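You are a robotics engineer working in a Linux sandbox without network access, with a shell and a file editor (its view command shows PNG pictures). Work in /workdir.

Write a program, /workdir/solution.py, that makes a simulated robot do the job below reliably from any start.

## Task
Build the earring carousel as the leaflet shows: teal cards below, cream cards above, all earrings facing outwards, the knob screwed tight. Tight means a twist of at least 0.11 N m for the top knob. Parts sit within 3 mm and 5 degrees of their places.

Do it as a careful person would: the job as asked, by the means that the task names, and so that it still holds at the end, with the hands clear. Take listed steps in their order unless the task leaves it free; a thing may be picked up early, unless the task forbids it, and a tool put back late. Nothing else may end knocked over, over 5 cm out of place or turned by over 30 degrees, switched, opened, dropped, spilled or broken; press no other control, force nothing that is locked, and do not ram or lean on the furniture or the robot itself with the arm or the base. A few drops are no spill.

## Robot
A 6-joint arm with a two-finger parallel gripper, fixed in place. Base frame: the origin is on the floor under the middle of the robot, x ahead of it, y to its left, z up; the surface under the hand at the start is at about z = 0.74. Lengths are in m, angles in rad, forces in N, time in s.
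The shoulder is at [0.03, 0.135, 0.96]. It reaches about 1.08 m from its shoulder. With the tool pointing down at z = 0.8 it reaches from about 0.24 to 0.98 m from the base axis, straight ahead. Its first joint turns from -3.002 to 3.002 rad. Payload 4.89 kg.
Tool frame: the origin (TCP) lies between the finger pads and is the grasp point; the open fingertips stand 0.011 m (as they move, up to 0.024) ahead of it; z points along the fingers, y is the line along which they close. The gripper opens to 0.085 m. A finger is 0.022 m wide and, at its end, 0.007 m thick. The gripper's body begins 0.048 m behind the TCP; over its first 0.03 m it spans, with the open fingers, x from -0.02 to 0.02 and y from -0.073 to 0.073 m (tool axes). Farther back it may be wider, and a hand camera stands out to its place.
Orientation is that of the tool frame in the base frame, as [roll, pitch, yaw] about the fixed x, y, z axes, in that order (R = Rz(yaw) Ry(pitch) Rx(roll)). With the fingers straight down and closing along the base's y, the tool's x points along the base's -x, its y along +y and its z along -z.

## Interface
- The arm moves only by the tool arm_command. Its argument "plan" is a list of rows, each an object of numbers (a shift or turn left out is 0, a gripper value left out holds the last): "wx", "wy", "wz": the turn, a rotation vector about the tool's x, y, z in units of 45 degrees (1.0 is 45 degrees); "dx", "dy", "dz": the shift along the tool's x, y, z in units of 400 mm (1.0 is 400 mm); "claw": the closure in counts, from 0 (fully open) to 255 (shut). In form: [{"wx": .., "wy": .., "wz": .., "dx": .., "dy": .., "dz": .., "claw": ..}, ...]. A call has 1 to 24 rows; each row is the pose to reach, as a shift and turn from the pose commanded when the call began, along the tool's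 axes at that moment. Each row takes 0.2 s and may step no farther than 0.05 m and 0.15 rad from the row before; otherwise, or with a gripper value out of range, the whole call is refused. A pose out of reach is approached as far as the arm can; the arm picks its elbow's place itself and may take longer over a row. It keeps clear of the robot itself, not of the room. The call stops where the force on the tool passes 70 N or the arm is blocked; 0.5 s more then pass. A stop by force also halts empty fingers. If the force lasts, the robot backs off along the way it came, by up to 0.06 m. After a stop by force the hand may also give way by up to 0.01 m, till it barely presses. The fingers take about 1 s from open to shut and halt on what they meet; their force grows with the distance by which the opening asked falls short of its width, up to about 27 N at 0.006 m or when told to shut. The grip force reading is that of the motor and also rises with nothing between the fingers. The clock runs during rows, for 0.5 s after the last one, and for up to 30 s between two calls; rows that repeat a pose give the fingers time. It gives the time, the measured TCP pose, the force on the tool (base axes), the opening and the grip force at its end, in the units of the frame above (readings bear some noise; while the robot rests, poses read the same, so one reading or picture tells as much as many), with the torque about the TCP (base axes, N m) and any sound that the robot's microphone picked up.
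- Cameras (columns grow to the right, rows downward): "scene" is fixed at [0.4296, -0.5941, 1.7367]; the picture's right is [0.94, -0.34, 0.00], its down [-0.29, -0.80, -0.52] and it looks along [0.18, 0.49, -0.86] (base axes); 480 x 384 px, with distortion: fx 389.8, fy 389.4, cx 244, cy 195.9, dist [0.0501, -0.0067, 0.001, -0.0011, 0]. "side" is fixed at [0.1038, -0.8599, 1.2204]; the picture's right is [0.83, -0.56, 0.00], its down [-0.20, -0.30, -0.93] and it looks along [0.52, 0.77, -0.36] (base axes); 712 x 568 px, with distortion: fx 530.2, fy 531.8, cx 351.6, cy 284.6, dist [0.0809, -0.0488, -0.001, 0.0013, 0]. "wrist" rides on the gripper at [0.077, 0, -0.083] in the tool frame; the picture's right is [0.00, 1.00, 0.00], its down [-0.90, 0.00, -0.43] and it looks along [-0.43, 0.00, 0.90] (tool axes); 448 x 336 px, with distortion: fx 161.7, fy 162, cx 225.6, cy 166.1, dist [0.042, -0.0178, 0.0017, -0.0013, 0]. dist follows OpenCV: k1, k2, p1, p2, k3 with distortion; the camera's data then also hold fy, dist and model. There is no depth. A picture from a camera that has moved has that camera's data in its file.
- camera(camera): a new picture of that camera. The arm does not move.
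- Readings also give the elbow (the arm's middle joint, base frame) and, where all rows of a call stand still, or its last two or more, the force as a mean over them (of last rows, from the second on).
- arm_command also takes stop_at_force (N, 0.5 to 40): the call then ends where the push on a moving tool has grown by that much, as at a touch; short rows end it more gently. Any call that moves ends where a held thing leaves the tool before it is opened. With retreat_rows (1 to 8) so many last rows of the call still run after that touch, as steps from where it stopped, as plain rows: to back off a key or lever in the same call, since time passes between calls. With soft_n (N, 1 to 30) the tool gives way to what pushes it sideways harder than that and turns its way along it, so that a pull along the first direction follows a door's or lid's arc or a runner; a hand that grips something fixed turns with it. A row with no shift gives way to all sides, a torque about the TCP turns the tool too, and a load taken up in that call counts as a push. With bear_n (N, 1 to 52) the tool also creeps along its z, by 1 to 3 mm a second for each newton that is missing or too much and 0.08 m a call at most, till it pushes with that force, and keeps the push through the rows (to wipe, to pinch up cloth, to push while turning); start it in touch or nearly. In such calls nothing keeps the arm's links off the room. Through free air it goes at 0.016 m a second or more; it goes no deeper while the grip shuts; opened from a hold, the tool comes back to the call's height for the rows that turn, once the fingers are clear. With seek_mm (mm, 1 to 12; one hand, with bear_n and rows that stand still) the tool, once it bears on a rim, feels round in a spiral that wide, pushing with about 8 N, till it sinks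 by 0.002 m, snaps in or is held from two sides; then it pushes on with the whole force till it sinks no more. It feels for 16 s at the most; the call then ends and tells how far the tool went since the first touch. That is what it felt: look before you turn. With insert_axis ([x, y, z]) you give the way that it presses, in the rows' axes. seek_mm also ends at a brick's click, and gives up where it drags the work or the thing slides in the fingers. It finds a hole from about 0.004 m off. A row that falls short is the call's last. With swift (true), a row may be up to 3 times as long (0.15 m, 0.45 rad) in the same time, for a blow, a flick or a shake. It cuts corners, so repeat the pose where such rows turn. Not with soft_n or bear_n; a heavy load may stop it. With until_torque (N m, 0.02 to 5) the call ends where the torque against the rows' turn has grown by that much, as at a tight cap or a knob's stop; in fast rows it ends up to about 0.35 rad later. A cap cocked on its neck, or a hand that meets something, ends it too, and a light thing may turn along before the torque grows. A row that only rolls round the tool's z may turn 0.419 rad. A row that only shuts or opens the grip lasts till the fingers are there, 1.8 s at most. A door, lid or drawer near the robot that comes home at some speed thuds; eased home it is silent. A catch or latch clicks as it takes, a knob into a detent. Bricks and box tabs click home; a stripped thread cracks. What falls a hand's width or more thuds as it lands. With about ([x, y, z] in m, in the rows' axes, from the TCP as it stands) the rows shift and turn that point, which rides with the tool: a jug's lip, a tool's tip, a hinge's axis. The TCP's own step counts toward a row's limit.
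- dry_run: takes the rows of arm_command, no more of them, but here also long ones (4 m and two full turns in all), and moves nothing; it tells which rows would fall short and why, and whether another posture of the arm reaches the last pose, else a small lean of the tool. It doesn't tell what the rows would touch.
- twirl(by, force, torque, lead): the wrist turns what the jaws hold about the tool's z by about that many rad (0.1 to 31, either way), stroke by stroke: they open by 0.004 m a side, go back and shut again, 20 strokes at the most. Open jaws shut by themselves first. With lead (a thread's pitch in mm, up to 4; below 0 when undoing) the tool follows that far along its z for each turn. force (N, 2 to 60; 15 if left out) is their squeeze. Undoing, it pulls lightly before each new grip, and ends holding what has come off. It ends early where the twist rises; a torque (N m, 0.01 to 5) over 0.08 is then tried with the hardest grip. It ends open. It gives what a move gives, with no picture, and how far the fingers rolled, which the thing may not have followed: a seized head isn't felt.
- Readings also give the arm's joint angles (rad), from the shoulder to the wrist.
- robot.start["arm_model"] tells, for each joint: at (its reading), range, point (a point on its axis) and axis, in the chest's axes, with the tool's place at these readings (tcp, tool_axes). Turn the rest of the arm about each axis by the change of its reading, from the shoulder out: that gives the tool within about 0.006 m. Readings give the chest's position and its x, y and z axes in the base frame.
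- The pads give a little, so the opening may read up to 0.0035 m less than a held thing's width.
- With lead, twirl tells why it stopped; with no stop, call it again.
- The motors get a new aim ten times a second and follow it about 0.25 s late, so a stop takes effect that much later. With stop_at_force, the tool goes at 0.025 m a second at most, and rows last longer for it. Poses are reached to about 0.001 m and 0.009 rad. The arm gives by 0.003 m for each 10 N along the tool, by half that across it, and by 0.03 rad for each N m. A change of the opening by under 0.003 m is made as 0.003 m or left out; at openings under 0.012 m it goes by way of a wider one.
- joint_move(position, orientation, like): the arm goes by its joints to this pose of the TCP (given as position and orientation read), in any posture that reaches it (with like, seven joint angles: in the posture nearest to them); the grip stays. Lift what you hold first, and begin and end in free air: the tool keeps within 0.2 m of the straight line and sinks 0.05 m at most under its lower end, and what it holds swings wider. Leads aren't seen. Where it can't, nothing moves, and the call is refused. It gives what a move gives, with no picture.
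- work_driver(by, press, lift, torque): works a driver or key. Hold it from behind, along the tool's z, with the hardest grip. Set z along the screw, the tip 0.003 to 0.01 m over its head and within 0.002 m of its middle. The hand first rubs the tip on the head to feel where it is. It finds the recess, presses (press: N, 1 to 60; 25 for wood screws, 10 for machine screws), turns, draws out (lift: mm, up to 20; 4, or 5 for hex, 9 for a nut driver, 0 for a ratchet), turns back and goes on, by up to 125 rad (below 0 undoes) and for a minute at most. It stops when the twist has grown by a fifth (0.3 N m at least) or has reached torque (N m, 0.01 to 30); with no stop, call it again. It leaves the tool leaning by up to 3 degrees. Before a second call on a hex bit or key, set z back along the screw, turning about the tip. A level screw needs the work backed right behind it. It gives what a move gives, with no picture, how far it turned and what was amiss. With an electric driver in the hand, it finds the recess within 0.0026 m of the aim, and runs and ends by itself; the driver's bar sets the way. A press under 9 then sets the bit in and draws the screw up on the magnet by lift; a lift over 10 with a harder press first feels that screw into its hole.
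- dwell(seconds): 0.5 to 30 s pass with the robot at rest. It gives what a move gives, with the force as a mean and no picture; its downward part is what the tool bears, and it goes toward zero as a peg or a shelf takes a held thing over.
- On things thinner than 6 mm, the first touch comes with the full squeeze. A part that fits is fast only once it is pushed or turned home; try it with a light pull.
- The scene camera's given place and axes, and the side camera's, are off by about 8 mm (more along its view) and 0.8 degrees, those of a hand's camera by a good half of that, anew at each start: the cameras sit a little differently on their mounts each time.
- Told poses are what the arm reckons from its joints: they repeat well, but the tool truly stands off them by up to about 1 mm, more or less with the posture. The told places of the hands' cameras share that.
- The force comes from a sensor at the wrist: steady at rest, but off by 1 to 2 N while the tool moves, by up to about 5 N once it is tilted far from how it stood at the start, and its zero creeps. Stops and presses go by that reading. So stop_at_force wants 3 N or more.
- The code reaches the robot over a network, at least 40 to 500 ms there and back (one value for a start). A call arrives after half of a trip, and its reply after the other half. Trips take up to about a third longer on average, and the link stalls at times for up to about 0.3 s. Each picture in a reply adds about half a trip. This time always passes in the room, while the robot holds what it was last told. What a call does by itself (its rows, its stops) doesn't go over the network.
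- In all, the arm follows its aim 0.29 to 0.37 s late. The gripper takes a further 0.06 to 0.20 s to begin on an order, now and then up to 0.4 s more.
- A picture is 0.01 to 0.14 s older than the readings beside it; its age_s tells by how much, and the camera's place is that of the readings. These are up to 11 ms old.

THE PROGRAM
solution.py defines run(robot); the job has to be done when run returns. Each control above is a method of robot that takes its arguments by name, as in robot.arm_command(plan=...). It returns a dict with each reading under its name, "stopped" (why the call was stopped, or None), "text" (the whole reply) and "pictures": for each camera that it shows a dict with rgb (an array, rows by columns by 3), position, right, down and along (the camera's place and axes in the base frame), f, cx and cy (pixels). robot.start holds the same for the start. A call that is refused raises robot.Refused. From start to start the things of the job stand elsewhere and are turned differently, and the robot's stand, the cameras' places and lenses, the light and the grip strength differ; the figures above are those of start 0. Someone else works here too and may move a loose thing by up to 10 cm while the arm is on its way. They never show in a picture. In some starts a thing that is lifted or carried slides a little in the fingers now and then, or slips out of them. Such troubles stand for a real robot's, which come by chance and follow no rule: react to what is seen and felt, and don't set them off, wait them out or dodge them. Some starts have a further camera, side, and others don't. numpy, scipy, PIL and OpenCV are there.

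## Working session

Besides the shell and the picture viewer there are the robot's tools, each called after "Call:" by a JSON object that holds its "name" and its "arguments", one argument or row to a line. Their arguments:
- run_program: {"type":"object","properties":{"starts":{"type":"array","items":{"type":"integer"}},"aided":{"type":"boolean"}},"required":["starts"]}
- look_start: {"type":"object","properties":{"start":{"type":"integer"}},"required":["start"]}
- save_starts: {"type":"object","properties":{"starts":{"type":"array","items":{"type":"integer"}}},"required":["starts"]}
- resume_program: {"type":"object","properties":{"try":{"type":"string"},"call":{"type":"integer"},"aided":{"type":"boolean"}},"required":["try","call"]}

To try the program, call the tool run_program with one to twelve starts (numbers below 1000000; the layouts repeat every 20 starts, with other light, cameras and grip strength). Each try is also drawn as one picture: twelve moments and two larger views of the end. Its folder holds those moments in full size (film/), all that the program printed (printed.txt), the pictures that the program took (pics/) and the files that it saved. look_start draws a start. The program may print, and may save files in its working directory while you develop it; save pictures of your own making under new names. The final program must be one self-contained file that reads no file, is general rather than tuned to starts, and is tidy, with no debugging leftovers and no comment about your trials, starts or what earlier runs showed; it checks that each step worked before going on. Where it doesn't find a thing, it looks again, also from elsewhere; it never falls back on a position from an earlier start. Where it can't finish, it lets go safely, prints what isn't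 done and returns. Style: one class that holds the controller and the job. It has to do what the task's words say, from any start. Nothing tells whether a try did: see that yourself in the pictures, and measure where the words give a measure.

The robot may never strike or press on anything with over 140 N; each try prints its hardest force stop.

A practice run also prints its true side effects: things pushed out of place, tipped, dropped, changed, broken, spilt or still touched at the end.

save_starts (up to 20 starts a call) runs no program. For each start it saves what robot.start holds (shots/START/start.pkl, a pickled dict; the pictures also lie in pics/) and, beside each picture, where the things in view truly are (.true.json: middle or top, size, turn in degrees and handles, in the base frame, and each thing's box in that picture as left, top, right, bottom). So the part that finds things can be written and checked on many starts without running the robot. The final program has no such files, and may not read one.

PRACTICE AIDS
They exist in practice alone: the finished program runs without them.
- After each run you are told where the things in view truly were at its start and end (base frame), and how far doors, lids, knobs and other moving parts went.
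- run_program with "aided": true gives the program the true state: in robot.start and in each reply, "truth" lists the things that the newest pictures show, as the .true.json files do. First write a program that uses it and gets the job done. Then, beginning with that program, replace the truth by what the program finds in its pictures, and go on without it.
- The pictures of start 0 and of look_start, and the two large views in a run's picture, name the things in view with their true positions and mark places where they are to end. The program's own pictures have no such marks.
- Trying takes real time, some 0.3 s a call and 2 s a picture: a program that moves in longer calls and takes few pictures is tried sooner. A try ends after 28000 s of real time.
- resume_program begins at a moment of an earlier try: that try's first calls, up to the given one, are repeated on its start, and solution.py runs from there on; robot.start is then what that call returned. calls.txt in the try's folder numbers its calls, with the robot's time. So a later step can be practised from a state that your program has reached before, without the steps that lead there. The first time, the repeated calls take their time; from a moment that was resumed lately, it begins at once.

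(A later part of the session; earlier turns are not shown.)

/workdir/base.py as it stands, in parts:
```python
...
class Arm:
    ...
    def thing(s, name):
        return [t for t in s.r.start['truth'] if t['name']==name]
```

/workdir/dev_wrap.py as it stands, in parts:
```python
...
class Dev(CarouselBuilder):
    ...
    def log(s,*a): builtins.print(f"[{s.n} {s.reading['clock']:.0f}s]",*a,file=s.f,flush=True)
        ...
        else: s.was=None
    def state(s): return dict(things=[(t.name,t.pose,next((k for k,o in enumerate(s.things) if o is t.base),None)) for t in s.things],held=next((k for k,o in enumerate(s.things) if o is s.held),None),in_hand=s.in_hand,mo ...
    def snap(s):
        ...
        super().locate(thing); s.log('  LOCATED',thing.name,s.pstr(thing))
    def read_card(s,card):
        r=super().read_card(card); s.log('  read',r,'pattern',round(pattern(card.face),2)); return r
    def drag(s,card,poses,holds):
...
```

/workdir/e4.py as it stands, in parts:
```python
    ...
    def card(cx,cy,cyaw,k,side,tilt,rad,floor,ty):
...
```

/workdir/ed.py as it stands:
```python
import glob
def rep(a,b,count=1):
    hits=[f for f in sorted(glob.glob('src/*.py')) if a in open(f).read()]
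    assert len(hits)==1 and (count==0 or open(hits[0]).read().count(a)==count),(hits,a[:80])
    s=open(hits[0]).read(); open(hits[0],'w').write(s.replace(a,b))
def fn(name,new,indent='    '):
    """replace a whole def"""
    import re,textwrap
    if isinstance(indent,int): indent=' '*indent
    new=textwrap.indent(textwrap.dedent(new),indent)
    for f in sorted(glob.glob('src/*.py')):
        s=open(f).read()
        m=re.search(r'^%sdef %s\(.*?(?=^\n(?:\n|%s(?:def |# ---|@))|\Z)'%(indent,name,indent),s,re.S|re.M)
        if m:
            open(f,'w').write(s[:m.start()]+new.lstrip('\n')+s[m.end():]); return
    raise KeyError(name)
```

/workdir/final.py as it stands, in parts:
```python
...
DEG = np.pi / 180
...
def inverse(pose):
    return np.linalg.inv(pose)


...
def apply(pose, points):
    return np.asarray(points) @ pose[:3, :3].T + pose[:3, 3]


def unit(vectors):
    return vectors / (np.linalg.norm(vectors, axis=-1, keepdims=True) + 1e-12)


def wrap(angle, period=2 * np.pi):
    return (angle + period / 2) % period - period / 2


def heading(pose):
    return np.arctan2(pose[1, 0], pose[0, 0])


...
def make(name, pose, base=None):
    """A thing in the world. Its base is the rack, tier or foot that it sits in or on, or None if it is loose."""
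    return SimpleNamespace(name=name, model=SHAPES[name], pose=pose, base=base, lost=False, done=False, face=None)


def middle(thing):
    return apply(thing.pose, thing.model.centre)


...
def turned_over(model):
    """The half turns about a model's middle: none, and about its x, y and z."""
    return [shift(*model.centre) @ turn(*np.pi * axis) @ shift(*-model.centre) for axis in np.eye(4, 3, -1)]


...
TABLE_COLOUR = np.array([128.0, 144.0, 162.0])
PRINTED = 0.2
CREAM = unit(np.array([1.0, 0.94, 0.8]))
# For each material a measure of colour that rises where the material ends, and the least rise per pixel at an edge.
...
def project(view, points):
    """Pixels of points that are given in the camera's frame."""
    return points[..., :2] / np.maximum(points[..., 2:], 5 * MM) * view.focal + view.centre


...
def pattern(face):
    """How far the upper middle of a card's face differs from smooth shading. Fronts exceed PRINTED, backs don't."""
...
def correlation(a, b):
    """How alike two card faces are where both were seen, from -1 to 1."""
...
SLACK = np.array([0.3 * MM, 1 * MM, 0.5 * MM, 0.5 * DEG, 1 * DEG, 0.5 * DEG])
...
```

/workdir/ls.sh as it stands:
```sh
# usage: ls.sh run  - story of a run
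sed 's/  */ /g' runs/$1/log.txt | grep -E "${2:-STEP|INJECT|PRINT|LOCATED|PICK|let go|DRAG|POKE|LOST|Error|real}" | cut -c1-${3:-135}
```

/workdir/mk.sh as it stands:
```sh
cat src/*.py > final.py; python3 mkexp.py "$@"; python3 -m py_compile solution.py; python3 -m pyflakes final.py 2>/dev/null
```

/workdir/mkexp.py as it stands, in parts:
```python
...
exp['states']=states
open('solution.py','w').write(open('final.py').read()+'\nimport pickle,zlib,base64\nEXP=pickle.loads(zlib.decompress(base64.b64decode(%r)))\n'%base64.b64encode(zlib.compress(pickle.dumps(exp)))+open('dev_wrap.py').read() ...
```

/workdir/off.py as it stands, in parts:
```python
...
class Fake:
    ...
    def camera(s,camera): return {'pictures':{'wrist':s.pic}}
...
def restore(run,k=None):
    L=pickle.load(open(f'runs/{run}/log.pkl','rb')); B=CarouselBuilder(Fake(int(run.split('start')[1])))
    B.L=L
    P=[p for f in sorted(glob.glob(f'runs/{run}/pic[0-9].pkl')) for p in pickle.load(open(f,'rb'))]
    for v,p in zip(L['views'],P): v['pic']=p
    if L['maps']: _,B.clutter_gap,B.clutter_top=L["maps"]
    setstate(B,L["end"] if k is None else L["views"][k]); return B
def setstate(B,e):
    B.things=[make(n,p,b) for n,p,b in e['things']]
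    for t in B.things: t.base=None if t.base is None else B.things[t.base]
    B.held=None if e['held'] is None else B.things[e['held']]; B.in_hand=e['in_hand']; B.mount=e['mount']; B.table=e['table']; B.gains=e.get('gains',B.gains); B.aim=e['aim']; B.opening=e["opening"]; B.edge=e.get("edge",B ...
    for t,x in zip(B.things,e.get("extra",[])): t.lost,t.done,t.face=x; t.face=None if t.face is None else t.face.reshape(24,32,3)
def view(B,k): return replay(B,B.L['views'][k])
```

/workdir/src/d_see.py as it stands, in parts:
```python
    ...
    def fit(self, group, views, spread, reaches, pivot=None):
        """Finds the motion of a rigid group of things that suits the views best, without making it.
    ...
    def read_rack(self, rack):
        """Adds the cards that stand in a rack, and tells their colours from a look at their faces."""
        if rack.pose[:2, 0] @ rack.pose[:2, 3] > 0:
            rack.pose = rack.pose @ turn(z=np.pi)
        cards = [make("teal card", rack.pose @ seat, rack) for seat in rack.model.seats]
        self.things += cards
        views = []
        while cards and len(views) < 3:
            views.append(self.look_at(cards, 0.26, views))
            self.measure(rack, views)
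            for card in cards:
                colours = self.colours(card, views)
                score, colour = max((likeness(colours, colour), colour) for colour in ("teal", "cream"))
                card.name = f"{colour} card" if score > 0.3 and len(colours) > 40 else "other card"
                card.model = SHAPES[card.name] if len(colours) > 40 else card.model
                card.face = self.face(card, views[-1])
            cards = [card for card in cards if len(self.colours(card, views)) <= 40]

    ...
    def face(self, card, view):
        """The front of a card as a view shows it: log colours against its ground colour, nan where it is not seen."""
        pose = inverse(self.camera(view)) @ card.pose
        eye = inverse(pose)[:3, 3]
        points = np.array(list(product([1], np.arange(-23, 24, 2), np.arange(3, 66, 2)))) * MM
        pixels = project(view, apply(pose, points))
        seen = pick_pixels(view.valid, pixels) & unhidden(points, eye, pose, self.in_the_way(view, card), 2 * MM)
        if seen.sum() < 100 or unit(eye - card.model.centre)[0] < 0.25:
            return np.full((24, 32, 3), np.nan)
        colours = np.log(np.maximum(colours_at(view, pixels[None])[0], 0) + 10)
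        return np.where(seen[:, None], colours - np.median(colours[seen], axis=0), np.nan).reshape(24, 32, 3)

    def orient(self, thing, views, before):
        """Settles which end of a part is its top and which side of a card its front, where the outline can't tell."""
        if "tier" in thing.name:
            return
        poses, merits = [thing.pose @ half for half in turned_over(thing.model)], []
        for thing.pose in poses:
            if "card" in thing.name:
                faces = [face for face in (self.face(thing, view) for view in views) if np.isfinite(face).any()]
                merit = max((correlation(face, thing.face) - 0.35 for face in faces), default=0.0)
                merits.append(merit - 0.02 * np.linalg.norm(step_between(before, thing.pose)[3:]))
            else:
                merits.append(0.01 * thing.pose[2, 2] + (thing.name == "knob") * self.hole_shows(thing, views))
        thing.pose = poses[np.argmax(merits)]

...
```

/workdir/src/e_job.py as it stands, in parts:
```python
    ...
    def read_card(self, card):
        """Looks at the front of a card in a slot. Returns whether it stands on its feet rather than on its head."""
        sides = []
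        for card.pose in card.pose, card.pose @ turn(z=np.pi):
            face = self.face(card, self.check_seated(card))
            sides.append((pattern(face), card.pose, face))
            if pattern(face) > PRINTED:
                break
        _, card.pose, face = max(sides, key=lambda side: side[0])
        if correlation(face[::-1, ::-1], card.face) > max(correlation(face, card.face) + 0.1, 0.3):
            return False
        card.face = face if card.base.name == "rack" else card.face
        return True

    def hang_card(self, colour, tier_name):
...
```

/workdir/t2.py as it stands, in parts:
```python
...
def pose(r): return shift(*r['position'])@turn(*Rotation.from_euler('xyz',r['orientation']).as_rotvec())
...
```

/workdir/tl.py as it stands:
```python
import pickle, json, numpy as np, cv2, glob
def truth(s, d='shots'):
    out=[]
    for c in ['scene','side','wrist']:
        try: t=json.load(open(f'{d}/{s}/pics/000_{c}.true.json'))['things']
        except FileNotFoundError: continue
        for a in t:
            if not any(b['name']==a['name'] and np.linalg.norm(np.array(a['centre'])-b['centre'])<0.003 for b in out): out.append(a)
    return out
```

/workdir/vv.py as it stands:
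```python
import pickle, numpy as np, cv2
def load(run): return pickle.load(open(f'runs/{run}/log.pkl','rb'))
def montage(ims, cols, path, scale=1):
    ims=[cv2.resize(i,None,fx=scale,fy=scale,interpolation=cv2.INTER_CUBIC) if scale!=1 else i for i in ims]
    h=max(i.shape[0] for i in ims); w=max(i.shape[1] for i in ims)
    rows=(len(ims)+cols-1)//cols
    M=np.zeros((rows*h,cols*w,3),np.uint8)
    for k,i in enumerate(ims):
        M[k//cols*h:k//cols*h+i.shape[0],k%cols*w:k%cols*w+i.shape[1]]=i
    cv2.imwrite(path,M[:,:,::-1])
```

```bash
cd /workdir; sh ls.sh 059_start145 "STEP|search|LOCATED|PRINT|let go|entered|read|seated|PICK|DRAG" 170; echo; sh ls.sh 060_start146 "STEP|search|LOCATED|PRINT|let go|entered|read|seated|PICK|DRAG" 170
```

```text
[0 1106s] STEP 14 cream card 4
[3 1108s] search cream card [0] 0.9 at [738.8 -13.8 1. ] lean 90 x_up 1.00 top -30 base None err [ 0.8 -0.8 -0.2] yaw -26.3 tilt 90 cpu 0.8
[6 1113s] search cream card [0, 1] 0.93 at [736.9 -13.3 1. ] lean 90 x_up 1.00 top -30 base None err [-1.1 -0.3 -0.2] yaw 4.1 tilt 90 cpu 1.1
[6 1113s] LOCATED cream card at [736.9 -13.3 1. ] lean 90 x_up -1.00 top -30 base None err [-1.1 -0.3 -0.2] yaw -42.4 tilt 90
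[14 1153s] DRAG True 72 at [506.6 -18. 1. ] lean 90 x_up -1.00 top -30 base None err [-7.4 0. -0.2] yaw -36.3 tilt 90
[25 1190s] DRAG True 72 at [ 447.7 -285.8 1. ] lean 90 x_up -1.00 top -30 base None err [-0.3 0.2 -0.2] yaw -36.7 tilt 90
[37 1229s] DRAG True 92 at [ 440.4 -295. 1. ] lean 90 x_up -1.00 top -180 base None err [ 0.4 1. -0.2] yaw -37.4 tilt 90
[46 1245s] DRAG True 16 at [ 381.2 -311.4 1. ] lean 90 x_up -1.00 top -179 base None err [-1.8 0.6 -0.2] yaw -37.1 tilt 90
[49 1248s] PICK cream card tilt 0 gyaw -90.0 roll 1.6 span 0.45 gaps [20. 20. 20. 20. 20. 8.7 20. ]
[132 1380s] entered [0.8 6.1] h 6.6 F [0.6, 1.1, 3.1]
[133 1382s] let go at 2.2 F [1.6, 1.0, 6.5]
[138 1391s] seated cream card 29/33 move [ 0.1 1.3 -0.2 0.2 1.3 0.2] err [ 0.3 -2. 0.8] yaw -1.1 tilt 178
[138 1391s] read True pattern 0.3
[138 1391s] STEP 15 the check of the cream cards
[142 1400s] seated cream card 34/34 move [ 0.1 0.5 -0.1 -0. 0.8 0.1] err [-1.6 1.9 0.8] yaw -0.7 tilt 3
[146 1412s] seated cream card 33/33 move [ 0.1 0.7 -0.3 0.1 1.7 0. ] err [-3.2 -0.5 0.8] yaw -0.7 tilt 3
[149 1417s] seated cream card 30/34 move [ 0.1 -0.3 -0.3 0.1 1.6 -0. ] err [-0.8 -2.2 0.8] yaw -0.7 tilt 178
[152 1423s] seated cream card 34/34 move [ 0.1 0.6 -0.1 0.1 0.8 0.1] err [1. 1.4 0.8] yaw -0.6 tilt 3
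[152 1423s] STEP 16 clearing the hand
[154 1427s] PRINT The carousel is built.

[0 665s] STEP 12 cream card 2
[3 667s] search cream card [0] 0.88 at [ 693.8 -197.1 1. ] lean 90 x_up 1.00 top -80 base None err [ 1.8 1.9 -1.2] yaw -10.0 tilt 90 cpu 0.7
[6 673s] search cream card [0, 1] 0.9 at [ 692.2 -199.1 1. ] lean 90 x_up 1.00 top -80 base None err [ 0.2 -0.1 -1.2] yaw -28.9 tilt 90 cpu 1.5
[6 673s] LOCATED cream card at [ 692.2 -199.1 1. ] lean 90 x_up -1.00 top -80 base None err [ 0.2 -0.1 -1.2] yaw -43.6 tilt 90
[14 712s] DRAG True 72 at [516.1 -64.5 1. ] lean 90 x_up -1.00 top -80 base None err [-6.9 5.5 -1.2] yaw -43.1 tilt 90
[25 747s] DRAG True 72 at [ 397. -303.9 1. ] lean 90 x_up -1.00 top -79 base None err [ 0. 0.1 -1.2] yaw -42.1 tilt 90
[36 780s] DRAG True 72 at [ 296.7 -565.1 1. ] lean 90 x_up -1.00 top -79 base None err [ 0.7 -0.1 -1.2] yaw -42.0 tilt 90
[47 809s] DRAG True 63 at [ 296.2 -568.1 1. ] lean 90 x_up -1.00 top 180 base None err [ 1.2 -0.1 -1.2] yaw -42.0 tilt 90
[56 824s] DRAG True 18 at [ 231.8 -591.1 1. ] lean 90 x_up -1.00 top -180 base None err [-1.2 -0.1 -1.2] yaw -41.5 tilt 90
[59 826s] PICK cream card tilt 0 gyaw -90.0 roll 1.6 span 0.72 gaps [20. 20. 20. 20. 20. 9.4 20. ]
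[81 867s] entered [1.8 0.8] h 6.3 F [-3.4, 1.2, 0.6]
[82 868s] let go at 1.1 F [-4.2, 1.5, 0.3]
[87 874s] seated cream card 39/39 move [-0. 0.1 0. 0.1 0. -0. ] err [-1.8 -0.4 -0.2] yaw -0.3 tilt 179
[87 874s] read True pattern 0.35
[87 874s] STEP 13 cream card 3
[91 882s] seated cream card 37/39 move [ 0. 0.1 -0.1 -0.1 0.6 -0.1] err [ 2.6 0.1 -0.2] yaw 0.3 tilt 1
[91 882s] read True pattern 0.37
[91 882s] PICK cream card tilt 30 gyaw 90.0 roll 1.2 span 0.58 gaps [20. 20. 20. 20. 20. 20. 20.]
[103 903s] entered [0.1 0.4] h 6.5 F [-0.1, 3.7, -0.7]
[104 904s] let go at 1.1 F [-1.3, 3.4, 0.0]
[109 911s] seated cream card 37/37 move [-0.2 1. 0.6 0. -2.7 -0. ] err [-0.8 -1.1 -0.2] yaw 0.3 tilt 3
[109 911s] read True pattern 0.37
[109 911s] STEP 14 cream card 4
[112 916s] seated cream card 41/41 move [ 0. 0. -0.1 -0.1 0.5 -0.1] err [ 2.8 0.7 -0.2] yaw 0.3 tilt 1
[112 916s] read True pattern 0.37
[112 916s] PICK cream card tilt 30 gyaw -90.0 roll -2.0 span 0.59 gaps [20. 20. 20. 20. 20. 20. 20.]
[123 936s] entered [1. 0.3] h 5.9 F [-0.7, 2.7, -0.3]
[124 937s] let go at 1.1 F [-0.7, 2.7, -1.2]
[129 944s] seated cream card 33/35 move [ 0. -0.1 -0. -0. 0.2 0.1] err [-0.5 -0.8 -0.2] yaw 0.3 tilt 3
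[129 944s] read True pattern 0.37
[129 944s] PRINT The carousel is built.
```

```bash
cd /workdir; cat > t49.py <<'EOF'
exec(open('off.py').read())
ims=[]
for run in '059_start145','060_start146':
    B=restore(run); L=B.L
    for k,e in enumerate(L['views']):
        if e['tag']!='look_at': continue
        ups=[a for a in e['truth'] if a['name']=='earring card' and a.get('tilt',0)>170 and a['centre'][2]>0.89]
        if not ups: continue
        setstate(B,e); card=min([t for t in B.things if 'card' in t.name],key=lambda t:np.linalg.norm(middle(t)-ups[0]['centre']))
        if not card.base: continue
        v=view(B,k); f=B.face(card,v)
        if not np.isfinite(f).any(): continue
        print(run,k,correlation(f,card.face),correlation(f[::-1,::-1],card.face),np.isfinite(f[...,0]).sum(),np.isfinite(card.face[...,0]).sum())
        for g in card.face,f,f[::-1,::-1]:
            ims.append(cv2.resize(np.clip(np.exp(np.nan_to_num(g,nan=-3))*160,0,255).astype(np.uint8).transpose(1,0,2)[::-1],None,fx=9,fy=9,interpolation=cv2.INTER_NEAREST))
        px=project(v,apply(inverse(B.camera(v)),middle(card))).astype(int)
        ims.append(cv2.resize(np.clip(v.rgb,0,255).astype(np.uint8)[max(px[1]-48,0):px[1]+48,px[0]-36:px[0]+36],(216,288),interpolation=cv2.INTER_CUBIC))
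montage(ims[:16],8,'v/a.png')
EOF
python3 t49.py
```

```text
059_start145 21 0.56886 0.14926736 624 624
059_start145 24 0.5343595 0.19733343 624 624
060_start146 10 0.36452335 0.11942679 624 624
```

View /workdir/v/a.png

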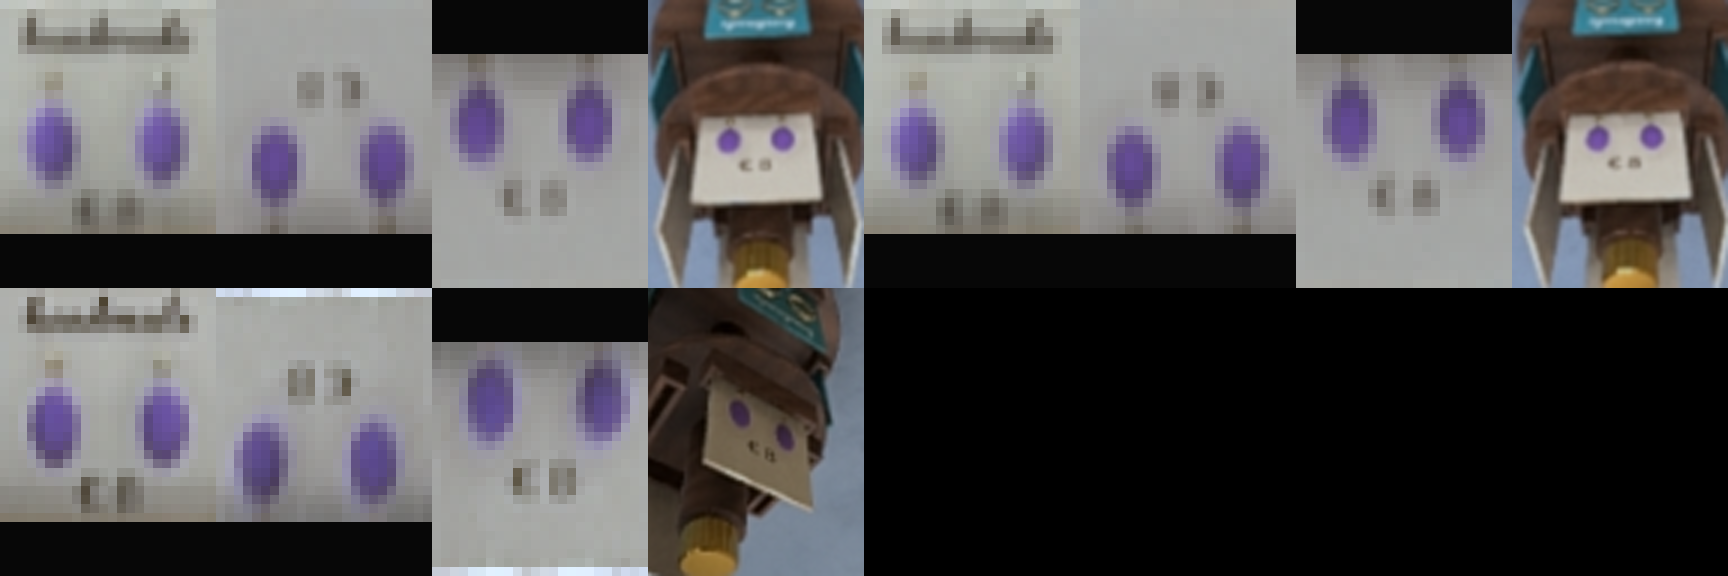

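```bash
cd /workdir; grep -A1 -E "seated .*card.*tilt 1[67][0-9]" runs/*/log.txt | grep -E "read" | sed 's/  */ /g' | cut -c1-120; echo; grep -c "LOCATED .*card.*lean 90" runs/0[345]*/log.txt | grep -v ":0" | wc -l;  grep -hE "LOCATED .*card.*lean 90" runs/0[345]*/log.txt | grep -o "x_up [-0-9.]*" | sort | uniq -c; grep -l "read False" runs/*/log.txt
cat > t50.py <<'EOF'
exec(open('off.py').read())
ims=[]
for lay in range(20):
    run=sorted(g for g in glob.glob('runs/05[127]_start*') if int(g.split('start')[1])%20==lay)[0]
    L=pickle.load(open(run+'/log.pkl','rb')); e=L['end']
    for name in 'teal card','cream card':
        for (n,p,b),x in [q for q in zip(e['things'],e['extra']) if q[0][0]==name][:2]:
            g=x[2].reshape(24,32,3)
            ims.append(cv2.resize(np.clip(np.exp(np.nan_to_num(g,nan=-3))*(np.array([40,110,120]) if name[0]=='t' else 160),0,255).astype(np.uint8).transpose(1,0,2)[::-1],None,fx=4,fy=4,interpolation=cv2.INTER_NEAREST))
montage(ims,16,'v/a.png')
EOF
python3 t50.py
```

```text
runs/042_start58/log.txt-[477 1336s] read True pattern 0.39
runs/059_start145/log.txt-[138 1391s] read True pattern 0.3
runs/060_start146/log.txt-[87 874s] read True pattern 0.35

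28
     55 x_up -1.00
      6 x_up 1.00
```

View /workdir/v/a.png

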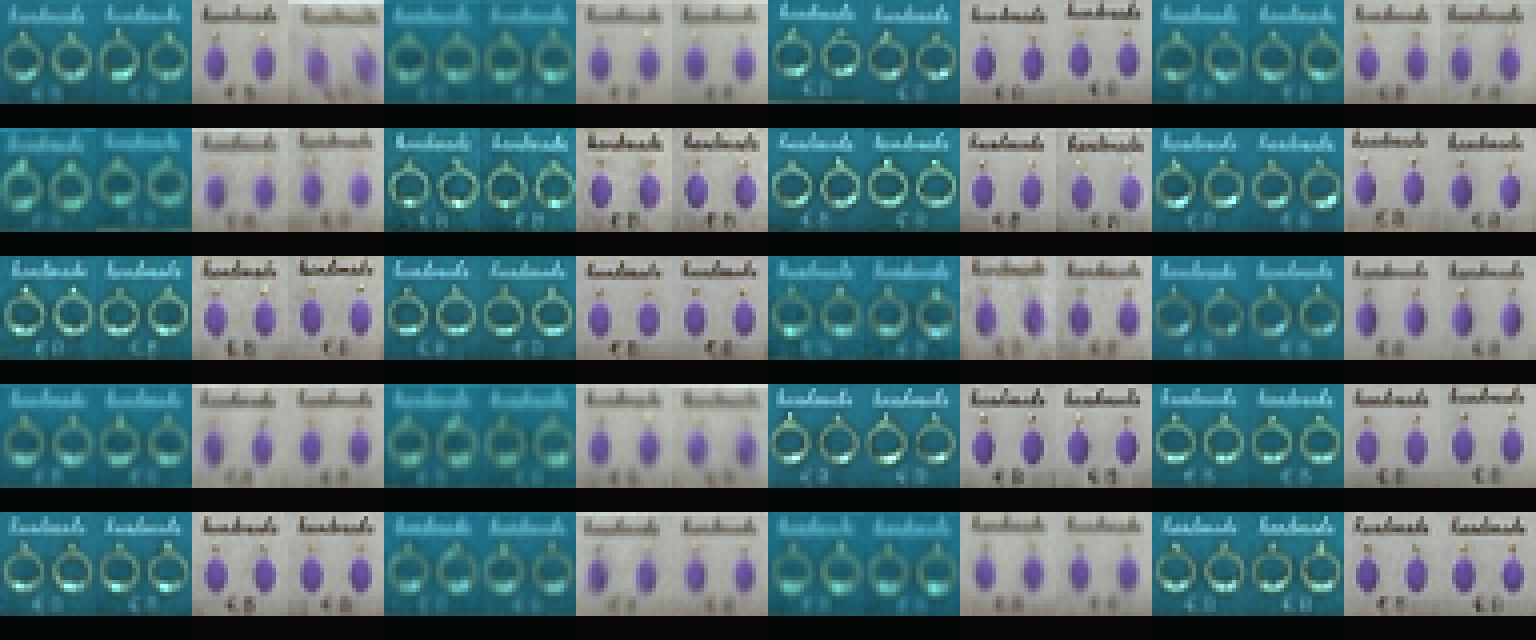

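```bash
cd /workdir; cat > t51.py <<'EOF'
exec(open('off.py').read())
from multiprocessing import Pool
def one(run):
    B=restore(run); L=B.L; R=[]
    for k,e in enumerate(L['views']):
        if e['tag']!='look_at' or 'pic' not in e or not any('card' in t[0] for t in e['things']): continue
        nxt=L['views'][k+1] if k+1<len(L['views']) else L['end']
        setstate(B,nxt); B.held=None
        if e['held'] is not None or nxt['held'] is not None or len(nxt['things'])!=len(e['things']): continue
        v=None
        for card in B.things:
            if card.name not in('teal card','cream card'): continue
            c=apply(inverse(e['tool']@B.mount),middle(card))
            if c[2]>0.36 or unit(c)[2]<0.96: continue
            a=min([a for a in e['truth'] if a['name']=='earring card'] or [dict(centre=[0,0,0])],key=lambda a:np.linalg.norm(middle(card)-a['centre']))
            if np.linalg.norm(middle(card)-a['centre'])>0.005: continue
            v=v or view(B,k); p0=card.pose
            for j,half in enumerate(turned_over(card.model)):
                if card.base and j in(1,2): continue
                card.pose=p0@half; f=B.face(card,v)
                if np.isfinite(f).any():
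                    front=abs(wrap(heading(card.pose)-(a['yaw']-90)*DEG))<1
                    R.append(dict(run=run,k=k,name=card.name[:5],base=card.base and card.base.name,j=j,front=front,tilt=a['tilt'],f=f,dist=c[2],cos=unit((e['tool']@B.mount)[:3,3]-middle(card))@card.pose[:3,0]))
            card.pose=p0
    return R
if __name__=='__main__':
    runs=sorted(g.split('/')[1] for p in ('042','050','051','052','057','059','060') for g in glob.glob(f'runs/{p}_start*/log.pkl'))
    R=sum(Pool(2).map(one,runs),[]); pickle.dump(R,open('faces.pkl','wb')); print(len(R))
EOF
time python3 t51.py
cat > t52.py <<'EOF'
exec(open('off.py').read())
import warnings; warnings.simplefilter('ignore')
R=pickle.load(open('faces.pkl','rb'))
def let(face,name):
    rows=np.nanmean(face[4:-4,:,0],axis=0)*(1 if name[0]=='t' else -1)
    return np.max(rows[26:30]-np.maximum(rows[22:26],rows[23:27]))
def let2(face,name):
    rows=np.nanmean(face[4:-4,:,0],axis=0)*(1 if name[0]=='t' else -1)
    return np.max(rows[26:30])-np.min(rows[23:26])
def let3(face,name):
    rows=np.nanmean(face[4:-4,:,0],axis=0)*(1 if name[0]=='t' else -1)
    return max(rows[k]-max(rows[k-4:k].min(),rows[k+1:].min()) for k in range(25,31))
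for F in let,let2,let3:
  print(F.__name__)
  for n in 'teal ','cream':
    for tag,sel in dict(front=lambda r:r['base'] and r['front'] and r['tilt']<10,back=lambda r:r['base'] and not r['front'] and r['tilt']<10,head=lambda r:r['base'] and r['tilt']>170,flat=lambda r:not r['base']).items():
        A=[r for r in R if r['name']==n and sel(r)]; x=np.array([F(r['f'],n) for r in A]); 
        if len(A): print(' ',n,tag,len(A),'nan',np.isnan(x).sum(),np.nanquantile(x,[0,.01,.05,.5,.9,.95,.99,1]))
EOF
python3 t52.py
```

```text
1431
let
  teal  front 391 nan 0 [0.41 0.45 0.51 0.64 0.72 0.75 0.79 0.8 ]
  teal  back 393 nan 49 [-0.06 -0.02 -0.01  0.02  0.05  0.06  0.14  0.79]
  teal  flat 10 nan 0 [-0.05 -0.05 -0.05  0.01  0.52  0.64  0.74  0.77]
  cream front 372 nan 0 [-0.24  0.03  0.3   0.43  0.54  0.57  0.61  0.66]
  cream back 229 nan 29 [-0.18 -0.17 -0.11 -0.04 -0.    0.01  0.05  0.09]
  cream head 4 nan 1 [-0. -0. -0. -0.  0.  0.  0.  0.]
  cream flat 32 nan 0 [-0.01 -0.01 -0.01  0.    0.17  0.24  0.37  0.41]
let2
  teal  front 391 nan 0 [0.41 0.51 0.61 0.79 0.91 0.93 0.97 1.  ]
  teal  back 393 nan 49 [-0.06 -0.02 -0.    0.03  0.06  0.08  0.16  0.79]
  teal  flat 10 nan 0 [-0.05 -0.05 -0.04  0.02  0.65  0.8   0.92  0.95]
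  cream front 372 nan 0 [-0.12  0.05  0.32  0.46  0.6   0.63  0.67  0.69]
  cream back 229 nan 28 [-0.07 -0.05 -0.04 -0.01  0.01  0.03  0.05  0.09]
  cream head 4 nan 1 [0.   0.   0.   0.   0.01 0.01 0.01 0.01]
  cream flat 32 nan 0 [-0.   -0.   -0.    0.    0.17  0.24  0.37  0.41]
let3
  teal  front 391 nan 0 [0.43 0.5  0.6  0.79 0.9  0.92 0.97 1.  ]
  teal  back 393 nan 49 [-0.01 -0.    0.    0.02  0.05  0.07  0.1   0.11]
  teal  flat 10 nan 0 [0.   0.   0.   0.01 0.62 0.72 0.8  0.83]
  cream front 372 nan 0 [-0.04  0.15  0.33  0.46  0.59  0.61  0.65  0.68]
  cream back 229 nan 59 [-0.03 -0.03 -0.02 -0.    0.02  0.03  0.06  0.09]
  cream head 4 nan 1 [0. 0. 0. 0. 0. 0. 0. 0.]
  cream flat 32 nan 0 [-0.   -0.   -0.    0.    0.01  0.01  0.01  0.01]
real	0m43.087s
user	1m10.808s
sys	0m2.506s
```

```bash
cd /workdir; cat >> t52.py <<'EOF'
A=[r for r in R if r['name']=='cream' and r['base'] and r['front'] and r['tilt']<10 and let2(r['f'],'c')<0.3]+[r for r in R if r['base'] and not r['front'] and let2(r['f'],r['name'])>0.09]+[r for r in R if not r['base'] and let2(r['f'],r['name'])>0.05]+[r for r in R if r['tilt']>170]
ims=[]
for r in A:
    print(r['run'],r['k'],r['name'],r['base'],r['j'],r['front'],r['tilt'],round(r['dist'],2),round(r['cos'],2),round(let2(r['f'],r['name']),2),round(pattern(r['f']),2))
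    ims.append(cv2.resize(np.clip(np.exp(np.nan_to_num(r['f'],nan=-3))*(np.array([40,110,120]) if r['name'][0]=='t' else 160),0,255).astype(np.uint8).transpose(1,0,2)[::-1],None,fx=5,fy=5,interpolation=cv2.INTER_NEAREST))
montage(ims,12,'v/a.png')
EOF
python3 t52.py | tail -n +25
```

```text
051_start121 90 cream small tier 0 True 3 0.22 0.64 0.29 0.34
051_start124 96 cream small tier 0 True 3 0.28 0.66 0.24 0.34
052_start131 75 cream small tier 0 True 3 0.21 0.64 0.25 0.31
052_start134 94 cream small tier 0 True 3 0.22 0.25 0.08 0.4
052_start135 92 cream small tier 0 True 3 0.22 0.64 0.19 0.46
057_start138 60 cream rack 0 True 1 0.29 0.56 0.29 0.3
057_start138 80 cream small tier 0 True 3 0.22 0.26 -0.12 0.27
057_start138 81 cream small tier 0 True 3 0.22 0.26 -0.12 0.28
057_start147 94 cream small tier 0 True 3 0.22 0.62 0.06 0.36
057_start149 96 cream small tier 0 True 3 0.21 0.44 0.21 0.35
057_start149 97 cream small tier 0 True 3 0.22 0.26 0.04 0.29
057_start149 98 cream small tier 0 True 3 0.21 0.26 -0.07 0.34
051_start125 30 teal  large tier 3 False 0 0.3 0.83 0.13 0.09
052_start130 50 teal  large tier 3 False 3 0.27 0.29 0.12 0.14
052_start130 53 teal  large tier 3 False 3 0.31 0.84 0.13 0.0
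052_start132 38 teal  large tier 3 False 3 0.27 0.29 0.79 0.22
052_start132 44 teal  large tier 3 False 3 0.27 0.28 0.44 0.15
052_start132 47 teal  large tier 3 False 3 0.27 0.29 0.09 0.11
052_start137 38 teal  large tier 3 False 3 0.31 0.84 0.13 0.1
052_start137 44 teal  large tier 3 False 1 0.31 0.84 0.19 0.0
052_start137 46 teal  large tier 3 False 3 0.27 0.28 0.19 0.07
057_start138 44 teal  large tier 3 False 3 0.31 0.83 0.12 0.0
057_start139 53 teal  large tier 3 False 3 0.31 0.84 0.1 0.11
057_start148 78 cream small tier 3 False 3 0.28 0.79 0.09 0.0
052_start126 58 teal  None 1 False 90 0.31 0.8 0.62 0.34
057_start139 40 teal  None 0 True 90 0.32 0.79 0.95 0.41
057_start145 81 cream None 2 False 90 0.2 0.97 0.27 0.1
057_start145 81 cream None 3 False 90 0.2 0.97 0.21 0.07
057_start149 46 teal  None 1 True 90 0.32 0.79 0.6 0.36
060_start146 4 cream None 2 False 90 0.2 0.97 0.19 0.05
060_start146 4 cream None 3 False 90 0.2 0.97 0.41 0.11
059_start145 21 cream small tier 0 False 178 0.22 0.65 0.0 0.32
059_start145 22 cream small tier 3 True 178 0.28 0.8 nan 0.0
059_start145 24 cream small tier 0 False 178 0.22 0.65 0.0 0.31
060_start146 10 cream small tier 0 False 179 0.22 0.54 0.01 0.34
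```

View /workdir/v/a.png

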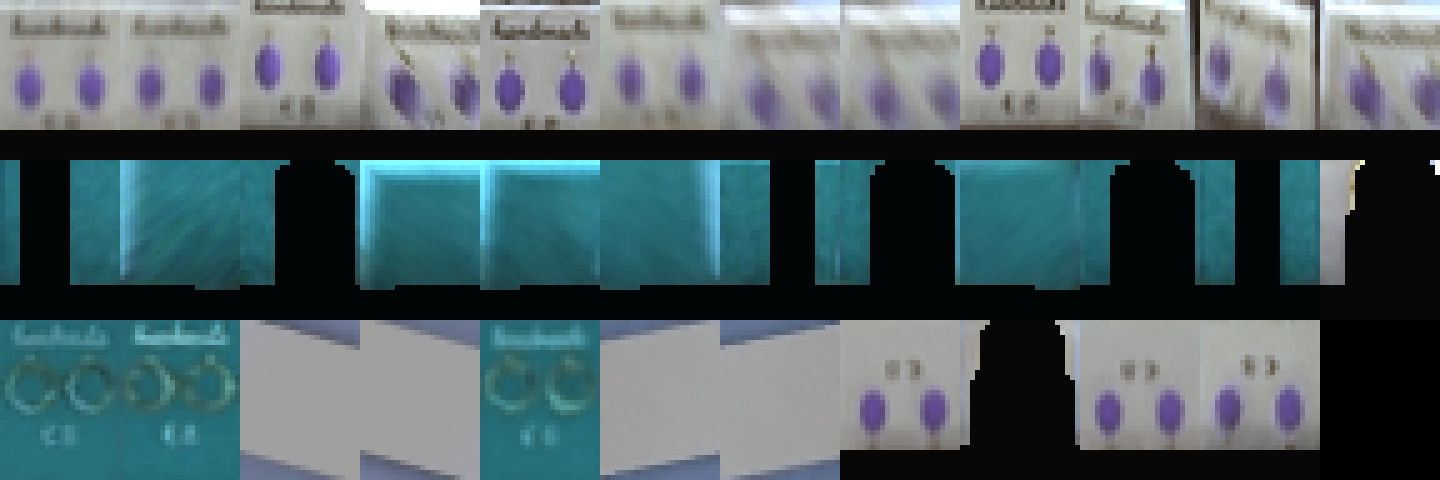

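```bash
cd /workdir; cat > e11.py <<'EOF'
exec(open('ed.py').read())
rep('''        pose = inverse(self.camera(view)) @ card.pose
        eye = inverse(pose)[:3, 3]
        points = np.array''','''        pose = inverse(self.camera(view)) @ self.fit([card], [view], SLACK, (4, 2, 2))[0] @ card.pose
        eye = inverse(pose)[:3, 3]
        points = np.array''')
EOF
python3 e11.py; python3 t51.py; cat > t52.py <<'EOF'
exec(open('off.py').read())
import warnings; warnings.simplefilter('ignore')
R=pickle.load(open('faces.pkl','rb'))
def a(face,name): return np.max(np.abs(np.nanmedian(face[4:-4,25:31,0],axis=0)))
def b(face,name): return np.ptp(np.nanmedian(face[4:-4,23:31,0],axis=0))
def c(face,name): return np.ptp(np.nanmean(face[4:-4,24:31,0],axis=0))
for F in a,b,c:
  print(F.__name__)
  for n in 'teal ','cream':
    for tag,sel in dict(front=lambda r:r['base'] and r['front'] and r['tilt']<10,back=lambda r:r['base'] and not r['front'] and r['tilt']<10,head=lambda r:r['base'] and r['tilt']>170,flat=lambda r:not r['base']).items():
        A=[r for r in R if r['name']==n and sel(r) and r['cos']>0.35]; x=np.array([F(r['f'],n) for r in A]); 
        if len(A): print(' ',n,tag,len(A),'nan',np.isnan(x).sum(),np.nanquantile(x,[0,.01,.05,.5,.9,.95,.99,1]), np.quantile([pattern(r['f']) for r in A],[0,.01,.5,.99,1]) if F is a else '')
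print(np.quantile([r['cos'] for r in R if r['base'] and r['front'] and r['dist']<0.23],[0,.01,.05,.1,.5]))
EOF
python3 t52.py
```

```text
1477
a
  teal  front 391 nan 0 [0.35 0.45 0.51 0.72 0.83 0.85 0.91 0.91] [0.33 0.38 0.49 0.59 0.62]
  teal  back 250 nan 16 [0.02 0.02 0.03 0.06 0.11 0.13 0.16 0.19] [0.   0.   0.06 0.12 0.18]
  teal  flat 10 nan 0 [0.01 0.01 0.01 0.05 0.71 0.83 0.92 0.94] [0.02 0.02 0.22 0.41 0.41]
  cream front 367 nan 0 [0.12 0.2  0.23 0.36 0.45 0.48 0.54 0.58] [0.27 0.29 0.37 0.49 0.52]
  cream back 188 nan 28 [0.03 0.03 0.04 0.1  0.18 0.19 0.3  0.46] [0.   0.   0.   0.11 0.14]
  cream head 4 nan 1 [0.03 0.03 0.03 0.04 0.06 0.07 0.07 0.07] [0.   0.01 0.34 0.35 0.35]
  cream flat 32 nan 0 [0.   0.   0.   0.   0.34 0.45 0.53 0.56] [0.01 0.01 0.01 0.11 0.13]
b
  teal  front 391 nan 0 [0.52 0.65 0.7  0.83 0.93 0.94 1.   1.02] 
  teal  back 250 nan 16 [0.01 0.02 0.02 0.05 0.11 0.12 0.2  0.24] 
  teal  flat 10 nan 0 [0.02 0.02 0.02 0.09 0.69 0.85 0.97 1.01] 
  cream front 367 nan 0 [0.21 0.31 0.33 0.46 0.56 0.58 0.64 0.68] 
  cream back 188 nan 28 [0.02 0.02 0.03 0.1  0.16 0.2  0.25 0.34] 
  cream head 4 nan 1 [0.01 0.01 0.01 0.02 0.03 0.04 0.04 0.04] 
  cream flat 32 nan 0 [0.   0.   0.   0.01 0.34 0.45 0.54 0.56] 
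c
  teal  front 391 nan 0 [0.48 0.55 0.6  0.8  0.9  0.92 0.97 1.02] 
  teal  back 250 nan 16 [0.01 0.01 0.02 0.04 0.1  0.12 0.16 0.2 ] 
  teal  flat 10 nan 0 [0.02 0.02 0.02 0.18 0.65 0.8  0.92 0.95] 
  cream front 367 nan 0 [0.21 0.3  0.33 0.46 0.56 0.59 0.65 0.69] 
  cream back 188 nan 28 [0.01 0.02 0.02 0.08 0.16 0.17 0.24 0.28] 
  cream head 4 nan 1 [0.05 0.05 0.05 0.05 0.05 0.05 0.05 0.05] 
  cream flat 32 nan 0 [0.   0.   0.   0.01 0.28 0.33 0.49 0.56] 
[0.26 0.42 0.57 0.6  0.64]
```

```bash
cd /workdir; cat > e11.py <<'EOF'
exec(open('ed.py').read())
rep("PRINTED = 0.2\n","PRINTED, LETTERED = 0.2, 0.15\n")
fn('correlation','''
def lettering(face):
    """How clearly a line of print runs along the top of a card's face. At its proper top, this exceeds LETTERED."""
    return np.ptp(np.median(np.nan_to_num(face[4:-4, 23:31, 0]), axis=0))
''',0)
rep(", lost=False, done=False, face=None)",", lost=False, done=False)")
rep('''                card.face = self.face(card, views[-1])
''','')
rep('''                merit = max((correlation(face, thing.face) - 0.35 for face in faces), default=0.0)
''','''                merit = max(((pattern(face) > PRINTED) * (1 + lettering(face)) - 0.5 for face in faces), default=0.0)
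''')
rep('''        if correlation(face[::-1, ::-1], card.face) > max(correlation(face, card.face) + 0.1, 0.3):
            return False
        card.face = face if card.base.name == "rack" else card.face
        return True
''','''        return lettering(face) > LETTERED
''')
s=open('dev_wrap.py').read()
s=s.replace("extra=[(t.lost,t.done,t.face) for","extra=[(t.lost,t.done,None) for").replace("s.log('  read',r,'pattern',round(pattern(card.face),2))","s.log('  read',r,'pattern',round(pattern(s.lastface),2),'lettering',round(float(lettering(s.lastface)),2))")
s=s.replace("    def read_card(s,card):","    def face(s,card,view):\n        s.lastface=super().face(card,view); return s.lastface\n    def read_card(s,card):")
open('dev_wrap.py','w').write(s)
EOF
python3 e11.py; grep -n "\.face\b" src/*.py; python3 - <<'EOF'
import pickle
for r,ks in (('059_start145',range(19,23)),('060_start146',range(8,12))):
    L=pickle.load(open(f'/workdir/runs/{r}/log.pkl','rb'))
    print(r,[(k,L['views'][k]['tag'],L['views'][k]['n'],L['views'][k]['step']) for k in ks])
EOF
head -3 runs/059_start145/calls.txt | cut -c1-150; tail -3 runs/059_start145/calls.txt | cut -c1-150; sh mk.sh "dict(limit=400,steps=1)" 059_start145:21:14 060_start146:10:12
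```

```text
src/d_see.py:448:                faces = [face for face in (self.face(thing, view) for view in views) if np.isfinite(face).any()]
src/e_job.py:496:            face = self.face(card, self.check_seated(card))
059_start145 [(19, 'hover_over', 126, 14), (20, 'hover_over', 131, 14), (21, 'look_at', 138, 14), (22, 'look_at', 142, 15)]
060_start146 [(8, 'hover_over', 75, 12), (9, 'hover_over', 80, 12), (10, 'look_at', 87, 12), (11, 'look_at', 91, 13)]
1 0.6 s dry_run
2 4.1 s arm_command
3 4.3 s camera
616 1423.3 s camera
617 1425.3 s arm_command
618 1426.6 s arm_command
059_start145:21:14 view 21 call 138 skip 14
060_start146:10:12 view 10 call 87 skip 12
```

Call:
{"name": "resume_program", "arguments": {
  "try": "059_start145",
  "call": 602,
  "aided": true
}}

```text
start 145: the program ran to its end; ended at 1437 s after 27 calls; force stops 0; side effects: none; picture: runs/061_start145/film.png
truly, at the start (base frame, m): carousel foot middle [0.632, -0.101, 0.842], turned 21.0 degrees; bearing ring middle [1.007, 0.184, 0.745], turned -172.0 degrees; spacer tube middle [0.677, 0.358, 0.767], turned -74.0 degrees; large tier middle [0.575, 0.157, 0.76], turned -152.0 degrees; earring card middle [0.819, 0.391, 0.782], turned -79.0 degrees; earring card middle [0.857, 0.191, 0.782], turned -79.0 degrees; earring card middle [0.847, -0.141, 0.782], turned -95.0 degrees; earring card middle [0.841, -0.209, 0.782], turned -95.0 degrees; small tier middle [0.635, -0.289, 0.775], turned -122.0 degrees; earring card middle [0.831, 0.325, 0.782], turned -79.0 degrees; earring card middle [0.87, 0.124, 0.782], turned -79.0 degrees; earring card middle [0.853, -0.074, 0.782], turned -95.0 degrees; earring card middle [0.83, -0.345, 0.782], turned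 -95.0 degrees; top knob middle [0.751, -0.44, 0.749], turned 165.0 degrees; earring card middle [0.836, -0.277, 0.782], turned -95.0 degrees; card rack middle [0.843, -0.209, 0.751], turned -95.0 degrees
truly, at the end (base frame, m): carousel foot middle [0.632, -0.101, 0.842], turned 21.0 degrees; spacer tube middle [0.632, -0.1, 0.834], turned -71.0 degrees; large tier middle [0.632, -0.101, 0.786], turned -178.0 degrees; earring card middle [0.572, -0.103, 0.806], turned -88.0 degrees; earring card middle [0.635, -0.162, 0.806], turned 2.0 degrees; earring card middle [0.63, -0.04, 0.806], turned -178.0 degrees; earring card middle [0.693, -0.099, 0.806], turned 92.0 degrees; small tier middle [0.632, -0.101, 0.896], turned -88.0 degrees; earring card middle [0.634, -0.143, 0.901], turned 2.0 degrees; earring card middle [0.674, -0.098, 0.901], turned 92.0 degrees; earring card middle [0.629, -0.059, 0.901], turned 2.0 degrees; earring card middle [0.589, -0.101, 0.901], turned -88.0 degrees; top knob middle [0.632, -0.101, 0.941], turned 178.0 degrees; card rack middle [0.843, -0.209, 0.751], turned -95.0 degrees; earring card middle [0.835, -0.277, 0.782], turned -95.0 degrees; earring card middle [0.844, 0.258, 0.782], turned -79.0 degrees
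Setback at cream card 4: the arm stopped in row 4: the held thing left the tool; the commanded pose is now the measured one.
The carousel is built.
```

Call:
{"name": "resume_program", "arguments": {
  "try": "060_start146",
  "call": 387,
  "aided": true
}}

```text
start 146: the program ran to its end; ended at 1042 s after 80 calls; force stops 0; side effects: none; picture: runs/062_start146/film.png
truly, at the start (base frame, m): carousel foot middle [0.585, -0.198, 0.842], turned -90.0 degrees; bearing ring middle [0.86, -0.101, 0.745], turned -102.0 degrees; spacer tube middle [0.666, -0.052, 0.767], turned -161.0 degrees; large tier middle [0.518, -0.015, 0.76], turned -93.0 degrees; earring card middle [0.724, 0.147, 0.782], turned -84.0 degrees; earring card middle [0.747, -0.056, 0.782], turned -84.0 degrees; earring card middle [0.727, -0.364, 0.782], turned -90.0 degrees; earring card middle [0.727, -0.432, 0.782], turned -90.0 degrees; small tier middle [0.619, -0.365, 0.775], turned -176.0 degrees; earring card middle [0.731, 0.079, 0.782], turned -84.0 degrees; earring card middle [0.754, -0.123, 0.782], turned -84.0 degrees; earring card middle [0.728, -0.296, 0.782], turned -90.0 degrees; earring card middle [0.727, -0.568, 0.782], turned -90.0 degrees; top knob middle [0.433, -0.296, 0.749], turned 113.0 degrees; earring card middle [0.739, 0.012, 0.782], turned -84.0 degrees; card rack middle [0.741, 0.012, 0.751], turned -84.0 degrees
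truly, at the end (base frame, m): carousel foot middle [0.585, -0.198, 0.842], turned -90.0 degrees; spacer tube middle [0.585, -0.198, 0.834], turned -167.0 degrees; large tier middle [0.584, -0.198, 0.786], turned -93.0 degrees; earring card middle [0.587, -0.138, 0.806], turned 177.0 degrees; earring card middle [0.581, -0.259, 0.806], turned -3.0 degrees; earring card middle [0.645, -0.202, 0.806], turned 87.0 degrees; earring card middle [0.524, -0.195, 0.806], turned -93.0 degrees; small tier middle [0.585, -0.198, 0.896], turned 177.0 degrees; earring card middle [0.732, 0.079, 0.782], turned -84.0 degrees; earring card middle [0.754, -0.123, 0.782], turned -84.0 degrees; earring card middle [0.627, -0.199, 0.901], turned 87.0 degrees; earring card middle [0.542, -0.196, 0.901], turned -93.0 degrees; top knob middle [0.585, -0.198, 0.941], turned 58.0 degrees; earring card middle [0.739, 0.012, 0.782], turned -84.0 degrees; card rack middle [0.741, 0.012, 0.751], turned -84.0 degrees; card rack middle [0.729, -0.432, 0.751], turned -90.0 degrees
The carousel is built.
```

```bash
cd /workdir; for r in 061_start145 062_start146; do sh ls.sh $r "STEP|LOCATED|PRINT|let go|entered|read|seated|PICK|DRAG|BUG|MOVED" 170; echo; done
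```

```text
[0 1389s] STEP 14 cream card 4
[3 1392s] seated cream card 27/32 move [ 0.2 0.9 -0.3 0.1 1.8 0.2] err [ 1.3 -3. 0.8] yaw -2.1 tilt 178
[3 1392s] read False pattern 0.32 lettering 0.01
[3 1392s] PICK cream card tilt 15 gyaw -90.0 roll -0.4 span 0.44 gaps [20. 3.8 13.4 20. 20. 20. 20. ]
[10 1405s] PRINT Setback at cream card 4: the arm stopped in row 4: the held thing left the tool; the commanded pose is now the measured one.
[24 1430s] LOCATED cream card at [629. -59.7 161. ] lean 180 x_up 0.00 top 2 base small tier err [-0. -0.7 0.8] yaw 0.3 tilt 179
[27 1436s] seated cream card 33/35 move [ 0.4 0.3 0. 0.4 -0. 0. ] err [-0. -0.7 0.8] yaw 0.3 tilt 179
[27 1436s] read True pattern 0.34 lettering 0.37
[27 1436s] PRINT The carousel is built.

[0 875s] STEP 12 cream card 2
[3 877s] seated cream card 39/39 move [-0. 0.1 -0. 0.1 0.1 0. ] err [-2.5 -0.6 -0.2] yaw -0.3 tilt 179
[3 877s] read False pattern 0.33 lettering 0.04
[3 877s] PICK cream card tilt 15 gyaw -90.0 roll 1.2 span 0.52 gaps [20. 3.8 13.5 20. 20. 20. 20. ]
[13 894s] let go at -0.8 F [-0.7, 3.6, -0.6]
[21 904s] LOCATED cream card at [ 411.8 -422.7 1. ] lean 90 x_up 1.00 top 23 base None err [ 0.8 -0.7 -1.2] yaw 41.3 tilt 90
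[29 938s] DRAG True 54 at [ 286.8 -591.2 1. ] lean 90 x_up 1.00 top 23 base None err [-5.2 -2.2 -1.2] yaw 42.3 tilt 90
[41 978s] DRAG True 96 at [ 291.2 -585.7 1. ] lean 90 x_up 1.00 top 180 base None err [-1.8 1.3 -1.2] yaw -37.7 tilt 90
[50 993s] DRAG True 11 at [ 276.5 -594.7 1. ] lean 90 x_up 1.00 top 180 base None err [ 0.5 -0.7 -1.2] yaw 42.3 tilt 90
[59 1005s] DRAG True 13 at [ 231.8 -591.1 1. ] lean 90 x_up 1.00 top 179 base None err [-2.2 0.9 -1.2] yaw 40.7 tilt 90
[62 1008s] PICK cream card tilt 0 gyaw -90.0 roll -1.6 span 0.66 gaps [20. 20. 20. 20. 20. 8. 20.]
[74 1034s] entered [0.3 0.4] h 6.3 F [0.7, -0.2, 0.2]
[75 1035s] let go at 1.0 F [1.0, -0.4, -0.6]
[80 1042s] seated cream card 37/37 move [ 0.1 0.7 -0.2 0.2 1.4 0.1] err [-1.7 -1.3 -0.2] yaw -0.3 tilt 3
[80 1042s] read True pattern 0.38 lettering 0.46
[80 1042s] PRINT The carousel is built.
```

```bash
cd /workdir; cat > e11.py <<'EOF'
exec(open('ed.py').read())
rep('''        """Settles which end of a part is its top and which side of a card its front, where the outline can't tell."""
        if "tier" in thing.name:
            return
''','''        """Settles which end of a loose part is its top and which side of a card its front. Outlines can't tell."""
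        if "tier" in thing.name or thing.base:
            return
''')
EOF
python3 e11.py; sh mk.sh "dict(limit=400,steps=1)" 059_start145:21:14
```

```text
059_start145:21:14 view 21 call 138 skip 14
```

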